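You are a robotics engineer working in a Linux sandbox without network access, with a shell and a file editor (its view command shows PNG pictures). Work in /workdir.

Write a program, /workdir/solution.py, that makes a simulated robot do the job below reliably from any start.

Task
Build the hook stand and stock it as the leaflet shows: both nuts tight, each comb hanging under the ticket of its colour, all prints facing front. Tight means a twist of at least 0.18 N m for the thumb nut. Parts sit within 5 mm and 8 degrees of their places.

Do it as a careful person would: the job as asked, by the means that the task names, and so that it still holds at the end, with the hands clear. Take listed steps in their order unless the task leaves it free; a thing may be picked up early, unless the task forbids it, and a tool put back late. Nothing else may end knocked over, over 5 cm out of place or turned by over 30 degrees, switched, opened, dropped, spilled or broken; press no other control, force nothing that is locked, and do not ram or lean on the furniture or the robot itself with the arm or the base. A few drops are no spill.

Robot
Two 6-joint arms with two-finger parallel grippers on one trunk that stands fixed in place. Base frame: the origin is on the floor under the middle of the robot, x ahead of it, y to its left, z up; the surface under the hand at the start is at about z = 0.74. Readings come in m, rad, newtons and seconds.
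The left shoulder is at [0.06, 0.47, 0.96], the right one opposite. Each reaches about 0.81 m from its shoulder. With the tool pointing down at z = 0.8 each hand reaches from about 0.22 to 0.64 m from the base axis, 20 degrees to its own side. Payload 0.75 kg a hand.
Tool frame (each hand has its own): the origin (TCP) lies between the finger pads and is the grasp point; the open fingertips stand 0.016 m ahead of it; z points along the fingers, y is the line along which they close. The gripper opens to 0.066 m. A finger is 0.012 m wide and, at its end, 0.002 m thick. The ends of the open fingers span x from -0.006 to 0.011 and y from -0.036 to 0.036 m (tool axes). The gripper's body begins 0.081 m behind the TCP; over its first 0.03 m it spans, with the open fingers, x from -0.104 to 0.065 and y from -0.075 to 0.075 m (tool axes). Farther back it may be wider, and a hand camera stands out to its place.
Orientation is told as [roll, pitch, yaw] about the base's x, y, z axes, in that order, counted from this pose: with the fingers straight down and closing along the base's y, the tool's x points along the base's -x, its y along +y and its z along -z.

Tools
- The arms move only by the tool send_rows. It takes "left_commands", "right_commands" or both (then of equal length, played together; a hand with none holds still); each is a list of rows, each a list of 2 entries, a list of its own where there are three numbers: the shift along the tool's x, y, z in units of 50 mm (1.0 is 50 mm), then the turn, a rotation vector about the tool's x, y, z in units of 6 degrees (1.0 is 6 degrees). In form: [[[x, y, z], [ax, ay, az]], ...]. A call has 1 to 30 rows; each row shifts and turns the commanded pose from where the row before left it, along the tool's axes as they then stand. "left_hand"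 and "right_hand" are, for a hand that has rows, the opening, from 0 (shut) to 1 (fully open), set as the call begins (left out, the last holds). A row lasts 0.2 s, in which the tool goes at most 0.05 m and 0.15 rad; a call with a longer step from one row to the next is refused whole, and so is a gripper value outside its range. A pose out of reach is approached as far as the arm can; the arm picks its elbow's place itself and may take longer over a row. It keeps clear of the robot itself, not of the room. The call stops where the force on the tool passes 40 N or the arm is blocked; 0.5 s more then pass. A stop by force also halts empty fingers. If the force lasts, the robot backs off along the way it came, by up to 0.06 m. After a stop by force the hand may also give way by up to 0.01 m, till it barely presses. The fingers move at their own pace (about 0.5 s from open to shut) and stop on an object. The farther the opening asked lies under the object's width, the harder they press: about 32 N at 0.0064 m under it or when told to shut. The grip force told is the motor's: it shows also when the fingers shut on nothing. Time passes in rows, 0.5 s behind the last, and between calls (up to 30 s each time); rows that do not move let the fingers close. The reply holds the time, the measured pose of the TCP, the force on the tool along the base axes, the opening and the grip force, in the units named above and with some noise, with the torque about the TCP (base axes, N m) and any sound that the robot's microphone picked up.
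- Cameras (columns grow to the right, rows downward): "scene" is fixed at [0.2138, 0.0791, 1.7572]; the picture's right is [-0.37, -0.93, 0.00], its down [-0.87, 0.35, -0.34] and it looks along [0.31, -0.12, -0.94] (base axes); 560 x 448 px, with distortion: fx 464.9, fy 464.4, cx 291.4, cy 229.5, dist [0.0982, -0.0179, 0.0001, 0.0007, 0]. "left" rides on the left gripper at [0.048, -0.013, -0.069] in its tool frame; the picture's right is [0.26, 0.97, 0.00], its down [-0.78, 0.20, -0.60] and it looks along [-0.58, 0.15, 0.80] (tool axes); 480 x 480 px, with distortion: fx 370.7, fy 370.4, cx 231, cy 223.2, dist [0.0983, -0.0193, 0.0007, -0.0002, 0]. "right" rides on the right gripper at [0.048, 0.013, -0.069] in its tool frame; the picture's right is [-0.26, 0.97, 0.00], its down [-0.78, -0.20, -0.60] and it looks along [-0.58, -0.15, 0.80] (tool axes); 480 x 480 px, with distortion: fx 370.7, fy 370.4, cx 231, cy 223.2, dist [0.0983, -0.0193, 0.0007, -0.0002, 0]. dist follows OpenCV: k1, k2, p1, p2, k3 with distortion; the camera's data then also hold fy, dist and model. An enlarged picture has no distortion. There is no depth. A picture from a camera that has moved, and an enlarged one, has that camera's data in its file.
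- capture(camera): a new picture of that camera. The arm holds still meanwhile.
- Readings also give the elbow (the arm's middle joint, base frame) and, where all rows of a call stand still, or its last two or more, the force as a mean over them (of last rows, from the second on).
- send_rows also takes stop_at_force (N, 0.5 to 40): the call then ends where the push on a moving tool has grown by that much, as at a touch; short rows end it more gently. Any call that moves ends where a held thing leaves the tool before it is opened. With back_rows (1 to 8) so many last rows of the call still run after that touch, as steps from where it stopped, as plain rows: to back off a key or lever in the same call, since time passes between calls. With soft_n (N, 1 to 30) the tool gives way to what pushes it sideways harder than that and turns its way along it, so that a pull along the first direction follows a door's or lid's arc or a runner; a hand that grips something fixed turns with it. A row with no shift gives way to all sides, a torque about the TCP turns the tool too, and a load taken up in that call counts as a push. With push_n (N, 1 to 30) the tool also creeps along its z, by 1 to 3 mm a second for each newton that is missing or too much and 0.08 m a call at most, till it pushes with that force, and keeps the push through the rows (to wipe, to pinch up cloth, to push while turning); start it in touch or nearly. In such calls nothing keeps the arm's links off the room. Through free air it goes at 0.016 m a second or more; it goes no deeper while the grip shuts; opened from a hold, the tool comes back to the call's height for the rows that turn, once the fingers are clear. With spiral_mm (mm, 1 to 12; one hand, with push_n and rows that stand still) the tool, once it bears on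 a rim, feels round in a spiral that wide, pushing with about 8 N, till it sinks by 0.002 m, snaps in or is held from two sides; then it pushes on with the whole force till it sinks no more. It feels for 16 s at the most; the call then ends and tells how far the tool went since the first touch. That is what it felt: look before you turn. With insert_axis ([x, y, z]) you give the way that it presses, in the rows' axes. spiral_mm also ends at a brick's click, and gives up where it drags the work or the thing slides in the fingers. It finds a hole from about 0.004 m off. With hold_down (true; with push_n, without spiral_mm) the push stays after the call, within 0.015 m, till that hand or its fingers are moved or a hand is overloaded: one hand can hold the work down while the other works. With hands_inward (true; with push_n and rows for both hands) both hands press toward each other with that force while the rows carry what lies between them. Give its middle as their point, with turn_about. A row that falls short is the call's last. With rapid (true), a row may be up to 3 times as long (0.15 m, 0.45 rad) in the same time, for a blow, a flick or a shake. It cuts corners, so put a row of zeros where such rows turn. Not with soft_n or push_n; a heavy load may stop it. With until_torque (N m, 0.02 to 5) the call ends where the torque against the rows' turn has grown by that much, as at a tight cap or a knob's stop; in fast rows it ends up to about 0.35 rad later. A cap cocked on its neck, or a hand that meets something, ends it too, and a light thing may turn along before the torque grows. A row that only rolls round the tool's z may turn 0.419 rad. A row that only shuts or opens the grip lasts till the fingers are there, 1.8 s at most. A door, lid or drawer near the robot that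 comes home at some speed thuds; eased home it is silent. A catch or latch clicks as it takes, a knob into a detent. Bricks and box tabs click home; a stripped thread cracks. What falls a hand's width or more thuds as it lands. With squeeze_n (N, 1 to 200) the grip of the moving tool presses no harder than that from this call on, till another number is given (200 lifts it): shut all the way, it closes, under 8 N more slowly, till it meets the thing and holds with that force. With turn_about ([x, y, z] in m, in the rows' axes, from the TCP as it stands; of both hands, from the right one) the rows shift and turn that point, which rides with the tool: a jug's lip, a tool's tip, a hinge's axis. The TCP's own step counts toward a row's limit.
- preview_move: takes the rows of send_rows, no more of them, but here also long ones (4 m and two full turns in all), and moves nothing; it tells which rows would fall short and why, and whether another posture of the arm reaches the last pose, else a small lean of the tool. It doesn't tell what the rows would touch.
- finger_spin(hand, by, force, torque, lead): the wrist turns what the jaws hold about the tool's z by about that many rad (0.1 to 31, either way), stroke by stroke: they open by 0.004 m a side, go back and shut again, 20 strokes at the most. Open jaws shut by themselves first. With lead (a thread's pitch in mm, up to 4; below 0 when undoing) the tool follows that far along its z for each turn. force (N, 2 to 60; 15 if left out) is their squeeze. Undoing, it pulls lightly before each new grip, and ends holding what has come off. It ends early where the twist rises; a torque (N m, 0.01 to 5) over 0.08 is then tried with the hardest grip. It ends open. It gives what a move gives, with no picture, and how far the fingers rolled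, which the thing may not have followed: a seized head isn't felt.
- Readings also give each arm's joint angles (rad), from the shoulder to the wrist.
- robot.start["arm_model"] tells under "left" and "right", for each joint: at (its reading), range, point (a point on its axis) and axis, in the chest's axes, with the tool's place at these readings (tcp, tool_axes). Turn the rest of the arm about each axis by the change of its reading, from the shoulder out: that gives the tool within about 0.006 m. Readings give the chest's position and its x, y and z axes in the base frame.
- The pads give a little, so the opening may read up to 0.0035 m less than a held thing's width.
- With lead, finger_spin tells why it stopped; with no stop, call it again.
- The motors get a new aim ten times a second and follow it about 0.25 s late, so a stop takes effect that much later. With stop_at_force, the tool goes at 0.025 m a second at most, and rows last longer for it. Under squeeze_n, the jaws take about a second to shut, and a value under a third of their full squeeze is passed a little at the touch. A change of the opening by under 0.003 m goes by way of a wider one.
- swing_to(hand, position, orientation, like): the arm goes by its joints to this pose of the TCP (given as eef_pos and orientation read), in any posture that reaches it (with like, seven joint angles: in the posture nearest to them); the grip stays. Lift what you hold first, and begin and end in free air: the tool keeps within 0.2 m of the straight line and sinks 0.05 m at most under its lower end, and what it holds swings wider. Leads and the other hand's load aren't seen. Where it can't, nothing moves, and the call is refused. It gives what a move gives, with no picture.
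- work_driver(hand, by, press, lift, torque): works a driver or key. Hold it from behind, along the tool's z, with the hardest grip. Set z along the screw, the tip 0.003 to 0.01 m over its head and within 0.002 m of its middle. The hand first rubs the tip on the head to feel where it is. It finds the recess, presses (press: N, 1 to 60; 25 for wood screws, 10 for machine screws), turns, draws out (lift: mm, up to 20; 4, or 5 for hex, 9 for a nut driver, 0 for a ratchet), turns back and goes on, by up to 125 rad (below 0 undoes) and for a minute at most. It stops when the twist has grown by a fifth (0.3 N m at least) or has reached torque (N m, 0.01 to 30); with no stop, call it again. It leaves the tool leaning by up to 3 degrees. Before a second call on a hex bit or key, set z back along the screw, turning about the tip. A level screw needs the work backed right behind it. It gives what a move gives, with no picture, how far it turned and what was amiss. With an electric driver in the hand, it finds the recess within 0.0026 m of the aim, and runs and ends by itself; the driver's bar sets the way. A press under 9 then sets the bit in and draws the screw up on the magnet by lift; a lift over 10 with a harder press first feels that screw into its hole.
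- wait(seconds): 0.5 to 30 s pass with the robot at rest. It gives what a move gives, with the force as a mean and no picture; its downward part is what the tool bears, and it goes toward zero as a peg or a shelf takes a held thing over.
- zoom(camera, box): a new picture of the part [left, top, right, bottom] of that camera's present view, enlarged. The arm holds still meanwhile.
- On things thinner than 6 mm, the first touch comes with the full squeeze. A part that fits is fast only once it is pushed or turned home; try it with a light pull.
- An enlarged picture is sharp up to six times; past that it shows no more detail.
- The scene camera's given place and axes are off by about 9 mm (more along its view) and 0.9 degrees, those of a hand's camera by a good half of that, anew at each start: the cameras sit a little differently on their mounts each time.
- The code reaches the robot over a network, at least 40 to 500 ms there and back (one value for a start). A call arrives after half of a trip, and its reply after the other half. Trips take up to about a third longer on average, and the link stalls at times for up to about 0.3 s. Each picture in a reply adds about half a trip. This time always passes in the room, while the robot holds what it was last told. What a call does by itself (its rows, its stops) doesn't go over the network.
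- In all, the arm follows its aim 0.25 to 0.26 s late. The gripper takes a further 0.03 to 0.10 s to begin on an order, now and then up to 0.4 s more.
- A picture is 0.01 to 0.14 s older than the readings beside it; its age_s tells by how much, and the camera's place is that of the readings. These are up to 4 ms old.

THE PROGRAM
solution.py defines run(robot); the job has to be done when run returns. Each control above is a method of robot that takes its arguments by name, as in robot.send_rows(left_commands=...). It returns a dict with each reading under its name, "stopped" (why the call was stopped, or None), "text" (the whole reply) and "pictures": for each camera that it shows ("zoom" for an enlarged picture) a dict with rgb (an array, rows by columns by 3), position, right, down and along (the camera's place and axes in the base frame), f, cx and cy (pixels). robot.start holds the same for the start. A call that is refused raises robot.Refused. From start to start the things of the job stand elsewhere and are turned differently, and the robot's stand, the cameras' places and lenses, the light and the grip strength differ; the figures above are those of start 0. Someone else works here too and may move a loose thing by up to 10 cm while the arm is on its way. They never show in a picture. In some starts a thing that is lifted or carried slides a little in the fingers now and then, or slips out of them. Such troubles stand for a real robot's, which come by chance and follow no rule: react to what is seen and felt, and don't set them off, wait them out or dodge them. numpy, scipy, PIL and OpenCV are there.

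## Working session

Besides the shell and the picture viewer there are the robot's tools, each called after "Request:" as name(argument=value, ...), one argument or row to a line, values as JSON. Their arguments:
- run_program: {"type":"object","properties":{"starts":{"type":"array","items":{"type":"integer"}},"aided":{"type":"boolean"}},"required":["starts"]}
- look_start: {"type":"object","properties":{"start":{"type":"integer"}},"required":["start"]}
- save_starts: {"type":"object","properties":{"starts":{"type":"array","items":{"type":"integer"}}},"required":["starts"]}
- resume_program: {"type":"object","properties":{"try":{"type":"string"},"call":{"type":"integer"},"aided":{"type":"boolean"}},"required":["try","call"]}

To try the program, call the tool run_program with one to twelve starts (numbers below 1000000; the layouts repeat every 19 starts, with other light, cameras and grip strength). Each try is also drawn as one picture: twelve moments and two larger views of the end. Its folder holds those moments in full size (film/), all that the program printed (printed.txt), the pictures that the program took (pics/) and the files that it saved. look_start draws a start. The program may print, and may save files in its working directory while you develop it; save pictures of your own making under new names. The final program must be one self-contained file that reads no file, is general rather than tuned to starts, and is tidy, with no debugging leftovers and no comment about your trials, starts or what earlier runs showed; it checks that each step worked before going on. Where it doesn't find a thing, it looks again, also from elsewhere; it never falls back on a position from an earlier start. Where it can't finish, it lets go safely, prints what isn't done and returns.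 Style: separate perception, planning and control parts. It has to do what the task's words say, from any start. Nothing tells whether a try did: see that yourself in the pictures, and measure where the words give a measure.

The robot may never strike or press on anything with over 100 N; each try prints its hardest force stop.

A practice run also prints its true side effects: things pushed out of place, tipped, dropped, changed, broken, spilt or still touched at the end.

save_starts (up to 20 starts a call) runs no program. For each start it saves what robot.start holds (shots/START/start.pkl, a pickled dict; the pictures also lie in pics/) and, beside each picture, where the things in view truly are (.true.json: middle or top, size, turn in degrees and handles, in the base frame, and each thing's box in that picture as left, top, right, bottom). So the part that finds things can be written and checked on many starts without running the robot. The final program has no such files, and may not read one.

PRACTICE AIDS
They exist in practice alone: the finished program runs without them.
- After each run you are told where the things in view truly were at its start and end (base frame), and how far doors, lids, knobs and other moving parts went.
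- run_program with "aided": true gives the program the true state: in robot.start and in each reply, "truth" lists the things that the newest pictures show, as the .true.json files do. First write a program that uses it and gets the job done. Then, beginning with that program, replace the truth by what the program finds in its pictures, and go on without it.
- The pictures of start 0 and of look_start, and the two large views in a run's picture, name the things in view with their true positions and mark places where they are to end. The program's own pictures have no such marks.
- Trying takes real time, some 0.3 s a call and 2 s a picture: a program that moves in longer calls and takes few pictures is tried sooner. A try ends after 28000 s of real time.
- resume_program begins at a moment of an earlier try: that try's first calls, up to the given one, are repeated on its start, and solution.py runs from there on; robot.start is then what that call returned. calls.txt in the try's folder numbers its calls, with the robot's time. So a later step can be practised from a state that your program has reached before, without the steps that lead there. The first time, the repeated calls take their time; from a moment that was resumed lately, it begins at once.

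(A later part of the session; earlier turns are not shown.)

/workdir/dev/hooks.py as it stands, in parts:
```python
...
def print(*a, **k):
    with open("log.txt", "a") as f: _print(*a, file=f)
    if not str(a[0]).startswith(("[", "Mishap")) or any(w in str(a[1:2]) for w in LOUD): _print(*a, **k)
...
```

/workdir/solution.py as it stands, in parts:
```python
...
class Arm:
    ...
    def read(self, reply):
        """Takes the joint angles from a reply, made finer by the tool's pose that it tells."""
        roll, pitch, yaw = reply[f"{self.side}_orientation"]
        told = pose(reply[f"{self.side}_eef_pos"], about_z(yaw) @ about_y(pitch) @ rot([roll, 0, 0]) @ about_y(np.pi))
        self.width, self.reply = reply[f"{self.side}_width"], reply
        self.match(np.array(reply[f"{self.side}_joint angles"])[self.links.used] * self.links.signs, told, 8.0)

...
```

```bash
cd /workdir && cat src/h_job.py
```

```text
# ======================================================================================
# The job
# ======================================================================================

class Job:
    """Goes through the leaflet's steps. After a mishap it frees the hands, looks round and carries on from there."""
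    MOST_STEPS, MOST_MISHAPS_IN_A_ROW, MOST_LOADED_SLIDES, MOST_TIDYINGS = 130, 9, 4, 6

    def __init__(self, robot):
        self.world, self.arms = World(), [Arm(robot, side) for side in ("left", "right")]
        self.eyes = Eyes(robot, self.world, self.arms)
        self.planner = Planner(self.world, self.arms, self.eyes)
        self.hands = Hands(self.world, self.arms, self.eyes, self.planner)
        self.mishaps = Trouble, robot.Refused
        self.move, self.doubted, self.in_a_row = None, set(), 0
        self.surveyed, self.uncalibrated, self.looked, self.inspected = False, list(self.arms), False, False
        self.loaded_slides = self.tidyings = 0

    def survey(self):
        world, eyes = self.world, self.eyes
        for arm in self.arms:
            arm.follow([self.planner.parking(arm)], width=arm.FULL_WIDTH)
        views = eyes.find_kit()
        eyes.check_holders(views)
        for part in world.parts:
            if not part.parent and eyes.locate(views, part) < eyes.SURE:
                self.doubted.add(part)
        self.surveyed = True

    def calibrate(self, arm):
        looks = []
        for T in self.planner.inspections(arm):
            self.hands.travel(arm, T, arm.FULL_WIDTH)
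            looks.append((self.eyes.capture(arm), arm.joints))
        seen = self.eyes.calibrate(arm, looks)
        self.hands.park([arm])
        if not seen:
            raise Trouble(f"the {arm.side} hand's camera does not see the kit")
        self.uncalibrated.remove(arm)

    def follow_base(self):
        """Finds where the base stands now; the arms make way for the scene camera only as far as they must."""
        free = [arm for arm in self.arms if not arm.held]
        for arms, least in (([], self.eyes.SURE), (free, self.eyes.SURE), (self.arms, self.eyes.SEEN)):
            self.hands.park(arms)
            if self.eyes.follow(self.world.base, least):
                return
        raise Missing(self.world.base)

    def look_round(self):
        """Checks the base, the loose parts and the doubted ones with the hands away, and looks for what is lost."""
        world, eyes = self.world, self.eyes
        if world.base.parent:
            self.follow_base()
        self.hands.park(self.arms)
        if world.base in self.doubted and not world.load(world.base):
            world.lose(world.base)
        views, unsure = eyes.overview(), []
        for part in world.known():
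            if not part.place.depth and part is not world.base:
                if eyes.absent(eyes.close_up(part), part):
                    world.lose(part)
                elif part in self.doubted and self.in_a_row == 3:
                    self.look_closer(part)
            elif part.place.depth and part in self.doubted and not part.tight:
                unsure += [part] * (eyes.absent(views, part) or (world.on_stand(part) and not part.seated))
        self.review(unsure)
        lost = [part for part in world.parts if not part.parent]
        for part in lost:
            if eyes.locate(views, part) < eyes.SURE:
                self.look_closer(part)
                views = eyes.overview()
        self.review([part for part in lost if world.on_stand(part)])
        self.doubted, self.looked = set(), True

    def review(self, parts):
        """Looks with all cameras at how parts sit in their places, and at what they carry.

        A part that is not seen there is lost, unless what rests on it is still in place.
        """
        world, eyes, lookers, views = self.world, self.eyes, [], []
        parts = set(parts)
        for part in world.parts:
            parts.update(world.burden(part) if part in parts else ())
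        parts = [part for part in world.parts if part in parts and not part.tight]
        if not parts:
            return
        points = [apply(part.world, part.shape.middle) for part in parts]
        for arm in self.arms:
            if (T := self.planner.vantage(arm, parts)) is not None:
                self.hands.travel(arm, T, arm.FULL_WIDTH)
                lookers.append(arm)
        for arm in lookers:
            views += [eyes.capture(arm)] + eyes.zooms(arm, points, 0.2)
        views += eyes.zooms(None, points, 0.2)
        seen = eyes.measure(views, parts[::-1]).seen
        for part in parts[::-1]:
            if world.burden(part):
                part.seated = True
            elif seen[part] < eyes.SEEN and not eyes.sight(views, part):
                world.lose(part)
            else:
                part.seated = part.place.holds(part, 1.25 if part.seated else 1.0)
        self.hands.park(self.arms)

    def look_closer(self, part):
        """Looks for a part with the hands' cameras: first where it may have been glimpsed, then all over."""
        world, eyes = self.world, self.eyes
        glimpse = part.parent and part.place.turned(part.local)
        for arm, point in self.planner.rounds(glimpse and apply(part.world, part.shape.middle)):
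            T = self.planner.overlook(arm, point)
            if T is not None:
                self.hands.travel(arm, T, arm.FULL_WIDTH)
                view = eyes.capture(arm)
                world.lose(part)
                eyes.measure([view])
                if eyes.search([view], part) > eyes.SURE:
                    break
                world.lose(part)
        if glimpse and not part.parent:
            world.put(part, glimpse)
        self.hands.park(self.arms)

    def base_astray(self):
        """Whether the base has to be slid. With parts on it, it may be farther off, as long as the arms reach them."""
        base = self.world.base
        scale = 0.6 if self.planner.stretch(base.world) > 0.9 else 3.0 if self.world.load(base) else 1.0
        astray = not self.hands.near(base.world, self.planner.base_goal(), scale)
        return astray and self.loaded_slides < self.MOST_LOADED_SLIDES

    def move_base(self):
        world, planner, eyes = self.world, self.planner, self.eyes
        if not self.looked:
            return self.look_round()
        self.loaded_slides += bool(world.load(world.base))
        if move := planner.clearing(planner.base_way()):
            return self.carry(move)
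        moves, way = planner.slide(planner.base_way())
        self.move = moves[0]
        self.hands.slide(moves, way)
        views = eyes.zooms(None, [world.base.world[:3, 3]], 0.45) + [eyes.capture(move.arm) for move in moves]
        if eyes.measure(views, [world.base], 3.0).seen[world.base] < eyes.SEEN:
            raise Missing(world.base)

    def carry(self, move):
        self.move = move
        self.hands.carry(move)
        self.looked = self.inspected = False

    def open_places(self):
        """The leaflet's places that are not yet properly filled, in order, each with the parts that may fill it."""
        world = self.world
        for kind in world.STEPS[1:]:
            places = world.targets(kind)[::-1 if kind in ("upright", "ticket") else 1]
            homes = [place and world.home(place, kind) for place in places]
            for i, place in enumerate(places):
                if not homes[i]:
                    sitting = [place and world.sitting(place, kind) for place in places]
                    taken = sitting if kind == "nut" else homes[:i]
                    parts = [part for part in world.of_kind(kind) if part not in taken]
                    parts = [sitting[i]] if sitting[i] else parts
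                    yield kind, place, {part: 1.5 * (part in homes) for part in parts
                                        if part.parent and place and part.colour == place.colour}

    def fill(self, kind, place, parts):
        moves = [move._replace(cost=move.cost + extra) for part, extra in parts.items()
                 if (move := self.planner.route(part, [place]))]
        if not moves:
            self.doubted.update(parts)
            raise Trouble(f"no {kind} can be brought to its place")
        self.carry(min(moves, key=lambda move: move.cost))

    def inspect(self):
        """Looks the finished stand over; what no longer sits well has to be done again."""
        self.follow_base()
        self.hands.park(self.arms)
        self.review([part for part in self.world.parts if part.kind in ("hook", "sign")])
        self.inspected = True

    def advance(self):
        """Does the next thing that is to be done; tells whether there was one."""
        world, self.planner.daring = self.world, self.in_a_row > 1
        self.hands.disengage(self.move)
        if not self.surveyed:
            self.survey()
        elif self.uncalibrated:
            self.calibrate(self.uncalibrated[0])
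        elif self.move and self.move.arm.held:
            self.follow_base()
            self.move = self.planner.unloading(self.move, self.in_a_row < 2)
            self.hands.deliver(self.move)
        elif self.doubted:
            self.look_round()
        elif not world.base.parent:
            raise Missing(world.base)
        elif opening := next(self.open_places(), None):
            if not world.load(world.base) and self.tidyings < self.MOST_TIDYINGS and (move := self.planner.tidying()):
                self.tidyings += 1
                self.carry(move)
            elif self.base_astray():
                self.move_base()
            else:
                self.fill(*opening)
            self.in_a_row = 0
        elif not self.inspected:
            self.inspect()
        else:
            return False
        return True

    def note(self, mishap):
        print(f"Mishap: {mishap}.")
        self.in_a_row += 1
        if not isinstance(mishap, Moved):
            self.doubted.update([self.world.base, getattr(mishap, "part", self.world.base)])
            if self.move:
                self.doubted.update(link for link in [self.move.part, *self.move.place.parent.chain()]
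                                    if link in self.world.parts)
                self.planner.failed.append(self.move)

    def work(self):
        for _ in range(self.MOST_STEPS):
            try:
                if not self.advance():
                    return
            except self.mishaps as mishap:
                self.note(mishap)
                if self.in_a_row > self.MOST_MISHAPS_IN_A_ROW:
                    return

    def leave(self):
        """Puts down what is still held, takes the hands away and tells what is not done."""
        steps = [lambda: self.hands.disengage(self.move)]
        if self.move and self.move.arm.held:
            steps.append(lambda: self.move.arm.held and self.hands.deliver(self.planner.unloading(self.move, False)))
        for step in steps + [lambda arm=arm: self.hands.park([arm]) for arm in self.arms]:
            try:
                step()
            except self.mishaps as mishap:
                print(f"Mishap: {mishap}.")
        missing = [kind for kind, _, _ in self.open_places()]
        print("Not in place: " + ", ".join(missing) + "." if missing else "The stand is built and stocked.")


def run(robot):
    job = Job(robot)
    try:
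        job.work()
    finally:
        job.leave()
```

```bash
cd /workdir && cat src/g_skills.py
```

```text
# ======================================================================================
# Control: taking parts and putting them in
# ======================================================================================

class Hands:
    """Carries out the planner's moves, looking before and after each touch."""
    STROKE, TWIST = 2.7, 0.28

    def __init__(self, world, arms, eyes, planner):
        self.world, self.arms, self.eyes, self.planner = world, arms, eyes, planner

    def go(self, arm, goal, width=None, first=True):
        """Takes an arm to a posture. The other arm makes way if it has to; a tight way is the last resort."""
        planner, widest, other = self.planner, max(arm.width, width or 0), self.planner.other(arm)
        idle = first and not other.held and not other.opening and not self.parked(other)
        crowded = idle and planner.posture(arm, goal, widest).clearance(Blocks.of(other.body), 30 * MM) < 25 * MM
        path = None if crowded else planner.path(arm, goal, widest, 20 * MM)
        if path is None and idle:
            self.go(other, planner.parking(other), first=False)
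            path = planner.path(arm, goal, widest, 20 * MM)
        path = path or planner.path(arm, goal, widest, 8 * MM) or planner.path(arm, goal, widest, 0.0)
        if path is None:
            raise Trouble(f"there is no free way for the {arm.side} arm")
        for joints in path:
            arm.follow([joints], 0.7 if arm.held else 1.0, width)

    def travel(self, arm, T, width=None):
        self.go(arm, arm.calibration.joints_for(T), width)

    def parked(self, arm):
        return np.abs(arm.joints - self.planner.parking(arm)).max() < 0.1

    def park(self, arms):
        for arm in arms:
            if not self.parked(arm):
                self.go(arm, self.planner.parking(arm))

    def approach(self, arm, part, grasp, opening):
        """Brings the open fingers round a part. From close by, a long part looks the same when it is shifted along."""
        planned = part.world
        self.travel(arm, planned @ grasp @ back(STANDOFF), max(LOOK_WIDTH, opening))
        for distances in ((24 * MM, 14 * MM), (8 * MM, 3 * MM, 0.0)):
            if not part.place.depth and part.shape.radius > 0.1:
                self.eyes.follow(part, self.eyes.SURE)
            views = [self.eyes.capture(arm)]
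            if not part.place.depth:
                views += self.eyes.zooms(None, [apply(part.world @ grasp, PINCH)], 0.2)
            if not (self.eyes.sight(views, part) or arm.opening or self.eyes.colours_place(views, part)):
                raise Missing(part)
            shift, turn = gap_between(planned @ grasp, part.world @ grasp)
            if shift > 10 * MM or turn > 12 * DEG:
                raise Moved(f"the {part.name} lies otherwise than thought")
            if not arm.opening:
                arm.opening = opening
                arm.follow(arm.line(part.world @ grasp @ back(STANDOFF - 8 * MM)), 0.5, opening)
            arm.creep(part.world @ grasp @ back(distance) for distance in distances)
        for _ in range(2):
            if np.linalg.norm(apply(arm.hand.world, PINCH) - apply(part.world @ grasp, PINCH)) > 1.8 * MM:
                arm.step_to(part.world @ grasp)

    def grip(self, move):
        arm, part = move.arm, move.part
        self.approach(arm, part, move.grasp, move.openings[0])
        arm.shut()
        if not self.has_hold(move) or arm.width > move.width + 3.5 * MM:
            raise Trouble(f"the fingers did not close on the {part.name} as they should")

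    @staticmethod
    def has_hold(move):
        return move.arm.width > max(move.width - 5 * MM, 0.6 * MM)

    def slide(self, moves, way):
        """Draws the base through these poses; the hands aim ahead of it by as much as it takes to move it."""
        base = self.world.base
        for move in moves:
            self.grip(move)
        holds = {move.arm: inv(base.world) @ move.arm.hand.world for move in moves}
        ahead, limit = np.zeros(6), doubt((35, 35, 0), (0, 0, 10)).sizes
        for T in [*way[1:], *[way[-1]] * 4]:
            free = steer({arm: twisted(T, ahead) @ hold for arm, hold in holds.items()})
            self.world.lay(base, self.held_base(holds))
            error = twist_between(base.world, T)
            if not free or np.linalg.norm(error[:3]) > 35 * MM or self.near(base.world, way[-1], 0.4):
                break
            ahead = np.clip(ahead + 0.6 * error, -limit, limit)
        steer({arm: arm.hand.world for arm in holds})
        for move in moves:
            self.withdraw(move.arm)

    @staticmethod
    def near(T, goal, scale=1.0):
        shift, turn = gap_between(T, goal)
        return shift < 12 * MM * scale and turn < 3 * DEG * scale

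    @staticmethod
    def held_base(holds):
        """The level pose of the base that agrees best with the hands that hold it."""
        own = np.array([hold[:3, 3] + side * Y for hold in holds.values() for side in (-0.01, 0.01)])
        seen = np.array([apply(arm.hand.world @ inv(hold), points)
                         for (arm, hold), points in zip(holds.items(), own.reshape(-1, 2, 3))]).reshape(-1, 3)
        own, seen = (points[:, :2] @ [1, 1j] for points in (own, seen))
        turn = np.angle(np.vdot(own - own.mean(), seen - seen.mean()))
        origin = seen.mean() - own.mean() * np.exp(1j * turn)
        return pose((origin.real, origin.imag, TABLE_HEIGHT), about_z(turn))

    def pick(self, move):
        arm, part = move.arm, move.part
        self.grip(move)
        arm.dock = move.source.turned(part.local)
        self.take_hold(arm, part, move.grasp)
        self.undock(move)

    def undock(self, move):
        """Draws a held part out along the way of its place; off a wire it goes in short steps."""
        arm, part, place, hand = move.arm, move.part, move.arm.dock, move.arm.hand.world
        now, lag = max(place.progress(part), 0), arm.lag
        if place.play > 1:
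            self.glide(arm, part, place, [*np.arange(now + 3.4 * MM, place.depth + 8 * MM, 8 * MM), place.length])
        else:
            lifts = [shifted(hand, place.offset(s) - place.offset(now)) for s in place.marks[place.marks > now]]
            arm.follow(arm.line(*lifts), 0.25)
        if not self.has_hold(move):
            raise Missing(part)
        if place.progress(part) < place.depth - 3 * MM:
            arm.ease(lag)
            raise Trouble(f"the {part.name} does not come out")
        arm.dock = arm.opening = None

    @staticmethod
    def take_hold(arm, part, grasp):
        """Notes that a part is held: the pads have centred it and turned it square to themselves."""
        part.attach(arm.hand)
        part.place, part.seated, arm.held = None, False, part
        error = twist_between(pose(PINCH), part.local @ grasp @ pose(PINCH)) * [1, 0, 1, 0, 1, 0]
        part.local = twisted(pose(PINCH), error) @ inv(grasp @ pose(PINCH))

    @staticmethod
    def withdraw(arm):
        opening, arm.opening = arm.opening, None
        arm.set_width(opening)
        arm.follow(arm.line(arm.hand.world @ back(STANDOFF)), 0.35)

    def watch(self, arm, part, place, wide):
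        """Measures a held part against a place with all three cameras.

        The hand's own camera looks along the sign's slot, and mixes up its edges once the sign is close over it.
        """
        eyes, watcher = self.eyes, self.planner.other(arm)
        tips = (apply(part.world, part.tips) + apply(place.pose(place.depth), part.tips)) / 2
        views = eyes.zooms(None, tips, eyes.FIELD) + eyes.zooms(watcher, tips, eyes.FIELD)
        views += [eyes.capture(watcher)] if wide else []
        views += [] if place.rest and place.progress(part) < 25 * MM else [eyes.capture(arm)]
        if not eyes.sight(views, part, None if place.parent is self.world.table else place.parent):
            raise Missing(part)

    @staticmethod
    def offsets(part, place):
        """How far each tip of a held part lies beside the way."""
        return apply(part.world, part.tips) - apply(place.pose(place.progress(part)), part.tips)

    def distances(self, part, place):
        """How far along the way each tip of a held part is."""
        rises = self.offsets(part, place)[:, 2]
        return place.progress(part) + rises - rises.mean()

    def glide(self, arm, part, place, distances):
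        """Steps along the way; a small error is only partly taken out, lest the sticky joints hunt."""
        point = apply(part.local, part.tips.mean(0))
        lean = min(0.5 * DEG, 0.5 * MM / (np.ptp(part.tips, axis=0).max() / 2 + 1e-6))

        def aim(distance):
            error = self.offsets(part, place).mean(0)
            return shifted(place.pose(distance), 0.2 * error * (np.linalg.norm(error) < 1.5 * MM)) @ inv(part.local)

        arm.creep(map(aim, distances), point, lean)

    def line_up(self, arm, part, place):
        """Brings a held part to just before the mouth of a place."""
        for attempt in range(4):
            steps = place.depth + np.array([30, 20, 13, 8.5, 5.5, 3.5]) * MM
            self.glide(arm, part, place, steps[steps < place.progress(part) - MM])
            if not attempt:
                self.watch(arm, part, place, False)
            for left in (3, 2, 1, 0):
                error, distance = np.linalg.norm(self.offsets(part, place), axis=1).max(), place.progress(part)
                if error < (0.8 + 0.25 * attempt) * MM * place.play:
                    return
                if left and distance > place.depth + 0.8 * MM:
                    self.glide(arm, part, place, [max(distance - MM, place.depth + 0.3 * MM)])
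            self.glide(arm, part, place, [place.depth + 14 * MM])
        raise Trouble(f"the {part.name} could not be lined up")

    def push_home(self, arm, part, place):
        """Goes on along the way till the part is home or stuck, and eases off; gives the distance that is left."""
        stalls, lag = 0, arm.lag
        for _ in range(30):
            before, hindmost = place.progress(part), self.distances(part, place).max()
            inside = place.depth - before
            step = 3 * MM * (1 + stalls) if inside < 5 * MM or stalls else np.clip(before - MM, 3 * MM, 9 * MM)
            if place.play > 1:
                self.glide(arm, part, place, [max(before - step, 2.4 * MM)])
            elif inside < 1.5 * MM or place.rest:
                self.glide(arm, part, place, [before - step])
            else:
                arm.step_to(shifted(arm.hand.world, place.offset(before - step) - place.offset(before)))
            after = place.progress(part)
            if place.play > 1 and after < 4.4 * MM and np.linalg.norm(self.offsets(part, place)) < 1.6 * MM:
                return 0.0
            stalls = stalls + 1 if hindmost - self.distances(part, place).max() < MM else 0
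            lag = lag if stalls else arm.lag
            gently = part.kind == "nut" or place.rest or after < place.enough
            if stalls >= (1 if after < 1.5 * MM else 2 if gently else 3) or after < -1.5 * MM:
                break
        if stalls:
            arm.ease(lag)
        return place.progress(part)

    def probe(self, arm, nut, place):
        """A nut has hardly any lead-in, so it is tried with light touches farther and farther round the stud."""
        for k in range(1, 8):
            aside = place.turned(shifted(place.seat, about_z(2.4 * k) @ X * 0.75 * MM * k ** 0.5))
            self.glide(arm, nut, aside, place.depth + np.array([5, 3.5, 2.5]) * MM)
            if self.push_home(arm, nut, aside) < place.enough:
                return True
        return False

    def insert(self, arm, part, place):
        """Puts a held part into a place. One that sticks is looked at, drawn back and tried again.

        A sign is always looked at, as it tips in the fingers if one end lands on the rim; then it is aimed farther
        toward its other end.
        """
        watcher, tried = self.planner.other(arm), None
        for attempt in range(4):
            if attempt % 2 == 0:
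                lookout = self.planner.lookout(watcher, part, place, tried)
                if lookout is not None:
                    self.travel(watcher, lookout, watcher.FULL_WIDTH)
                tried = watcher.hand.world
            self.watch(arm, part, place, True)
            if np.abs(self.offsets(part, place)).max() > 8 * MM:
                self.glide(arm, part, place, [place.length])
                self.watch(arm, part, place, True)
            self.line_up(arm, part, place)
            home, grasp = self.push_home(arm, part, place) < place.enough, inv(part.local)
            if not place.rest and (home or (part.kind == "nut" and self.probe(arm, part, place))):
                return
            self.watch(arm, part, place, False)
            distances = self.distances(part, place)
            if distances.max() < place.enough:
                return
            self.glide(arm, part, place, np.arange(place.progress(part), place.depth + 14 * MM, 7 * MM)[1:])
            self.take_hold(arm, part, grasp)
            if place.rest and np.ptp(distances) > 2 * MM:
                place = place.turned(shifted(place.seat, unit(part.tips[distances.argmin()]) * 1.5 * MM))
        raise Trouble(f"the {part.name} does not go in")

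    def set_down(self, arm, part, place):
        views = [self.eyes.capture(arm)] + self.eyes.close_up(part)
        if not self.eyes.sight(views, part):
            raise Missing(part)
        self.glide(arm, part, place, [12 * MM, 6 * MM])
        self.push_home(arm, part, place)

    def start_thread(self, arm, nut, place):
        """Gives a nut its first stroke; tells how many turns that was."""
        self.park([self.planner.other(arm)])
        start = arm.joints[5]
        arm.roll(self.STROKE, 0.25, until_torque=0.15)
        self.world.put(nut, place, place.pose(place.progress(nut)))
        arm.held = arm.dock = None
        return (arm.joints[5] - start) / (2 * np.pi)

    def regrip(self, move, angle, squeeze):
        """Opens the fingers round a nut, turns the wrist back to an angle and shuts them on the stud's axis."""
        arm, nut = move.arm, move.part
        arm.set_width(arm.opening)
        arm.roll(angle)
        aim = nut.world @ at(yaw=wrap(yaw_of(arm.hand.world @ inv(move.grasp)) - yaw_of(nut.world)) / DEG) @ move.grasp
        for _ in range(2):
            if np.linalg.norm((aim - arm.hand.world)[:3, 3] * [1, 1, 0.6]) > 1.8 * MM:
                arm.step_to(aim, PINCH * UP, 1.5 * DEG)
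        arm.shut(squeeze)
        if arm.width < move.width - 6 * MM:
            raise Missing(nut)

    def tighten(self, move, least_turns):
        """Spins a nut down with light, long strokes of the wrist, and pulls it tight with a slow one.

        A pull that ends too soon may have felt only the wrist's friction, so it has to end so three times in a row.
        """
        arm, nut, spun, stops = move.arm, move.part, 0.0, 0
        for _ in range(18):
            self.regrip(move, -self.STROKE, 12)
            binds = arm.roll(self.STROKE, 0.3, until_torque=0.1)
            turns = (arm.joints[5] + self.STROKE) / (2 * np.pi)
            spun, stops = spun + turns, stops * (turns < 0.1)
            nut.world = nut.place.pose(max(nut.place.progress(nut) - turns * PITCH * MM, MM))
            if binds:
                self.regrip(move, np.clip(arm.joints[5], -2.0, 1.2), 200)
                start = arm.joints[5]
                stopped, pull = arm.roll(arm.command[5] + 1.1, 0.04, until_torque=self.TWIST), arm.joints[5] - start
                spun, stops = spun + pull / (2 * np.pi), (stops + 1) * stopped
                if stops > 2 or (stopped and pull > 0.1 and spun > least_turns):
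                    break
        else:
            raise Trouble("the nut does not get tight")
        if spun < least_turns:
            raise Trouble("the nut binds before it is down")
        nut.world, nut.seated = nut.place.pose(), True
        self.withdraw(arm)

    @staticmethod
    def right(arm, sign, hand, attempt):
        """Pushes a sign that leans in its slot upright with the front finger, a little farther at each attempt.

        The hand leans over more as it goes, so that its body comes no nearer to the combs.
        """
        slot = sign.place.pose()
        tip = PINCH + np.array([0, -np.sign(hand[:3, 1] @ slot[:3, 0]) * arm.opening / 2, 5 * MM])
        goal = apply(slot, np.array([3 * attempt * MM, apply(inv(slot) @ hand, tip)[1], 28 * MM]))
        twist = np.concatenate([goal - apply(hand, tip), -10 * DEG * slot[:3, 1]])
        way = [arm.off_stop(twisted(hand @ pose(tip), twist * share) @ pose(-tip)) for share in (0.3, 0.6, 0.85, 1.0)]
        if attempt:
            arm.creep(way[0] @ back(distance * MM) for distance in (30, 18, 8, 0))
        arm.set_width(arm.opening)
        arm.creep(way)

    def retake(self, move, place, hand, held_at):
        """Takes out a sign that sits askew. The fingers close where they held it before, and draw it forward again."""
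        arm, sign = move.arm, move.part
        arm.opening = LOOK_WIDTH
        arm.set_width(arm.opening)
        arm.creep(hand @ back(distance * MM) for distance in (30, 18, 8, 0))
        arm.shut()
        sign.world = held_at @ pose(rotation=rot(X * (sign.world[2, 1] - held_at[2, 1])))
        arm.dock = place
        self.take_hold(arm, sign, inv(held_at) @ hand)
        self.undock(move)
        raise Trouble("the sign went in askew")

    def release(self, move):
        """Lets a held part go in the place where it is docked; one that went in aslant is nudged till it drops."""
        arm, part = move.arm, move.part
        place, held_at, hand, opening = arm.dock, part.world, arm.hand.world, arm.opening
        if place.depth:
            self.world.put(part, place.rest or place)
        else:
            self.world.lay(part, shifted(place.pose(), self.offsets(part, place).mean(0)))
        arm.held = arm.dock = None
        for attempt in range(3 if place.rest else 1):
            if place.rest:
                arm.opening = opening
                self.right(arm, part, hand, attempt)
            self.withdraw(arm)
            if self.check(arm, part, held_at):
                break
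            if place.rest and (attempt == 2 or abs(part.world[2, 1]) > 1.5 * DEG):
                self.retake(move, place, hand, held_at)

    def check(self, arm, part, held_at):
        """Looks at a part that was just let go, and tells whether it sits well."""
        eyes, points = self.eyes, apply(part.world, np.vstack([part.shape.middle, part.tips]))
        views = eyes.zooms(None, points, eyes.FIELD) + [eyes.capture(arm)]
        views += eyes.zooms(self.planner.other(arm), points, eyes.FIELD) if part.place.depth else []
        if not eyes.sight(views, part, or_at=held_at):
            raise Missing(part)
        part.seated = part.place.holds(part)
        return part.seated

    def deliver(self, move):
        arm, part, place = move.arm, move.part, move.place
        self.travel(arm, place.pose(place.length) @ inv(part.local))
        arm.dock, arm.opening = place, move.openings[1]
        if not place.depth:
            self.set_down(arm, part, place)
        else:
            self.insert(arm, part, place)
        if part.kind == "nut" and place.depth:
            self.tighten(move, THREAD_TURNS - 0.7 - self.start_thread(arm, part, place))
        else:
            self.release(move)

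    def carry(self, move):
        """Takes a part to a place. A nut that is on its stud already is eased by a stroke and screwed down again."""
        arm, part = move.arm, move.part
        if part.kind == "nut" and part.place.depth:
            self.approach(arm, part, move.grasp, move.openings[0])
            self.regrip(move, self.STROKE, 200)
            arm.roll(-self.STROKE, 0.15)
            self.tighten(move, 0.0)
        else:
            self.pick(move)
            self.deliver(move)

    def disengage(self, move):
        """After a mishap, gets the hands clear of the places; a part that is caught in one is left there."""
        for arm in self.arms:
            part = arm.held
            if part and not self.has_hold(move):
                self.world.lose(part)
                arm.held = arm.dock = None
                arm.opening = arm.opening and min(arm.width + 8 * MM, arm.opening)
            elif part and arm.dock and arm.dock.progress(part) < max(arm.dock.depth - 3 * MM, 3 * MM):
                self.release(move)
            elif part and arm.dock:
                self.undock(move)
            if not arm.held and arm.opening:
                self.withdraw(arm)
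```

```bash
cd /workdir && python3 -c "import ast;ast.parse(open('solution.py').read());print('parses')" && for d in runs/056* runs/057* runs/058*; do cmp -s $d/solution.py solution.py && echo -n "same " || echo -n "DIFF "; done; echo; grep -n -E "^import|^from" solution.py; grep -n "print(" solution.py
```

```text
parses
same same same same same same same same same same same same 
7:import contextlib
8:import copy
9:import heapq
10:import itertools
11:from collections import namedtuple
13:import cv2
14:import numpy as np
15:from scipy.spatial import ConvexHull
2985:        print(f"Mishap: {mishap}.")
3013:                print(f"Mishap: {mishap}.")
3015:        print("Not in place: " + ", ".join(missing) + "." if missing else "The stand is built and stocked.")
```

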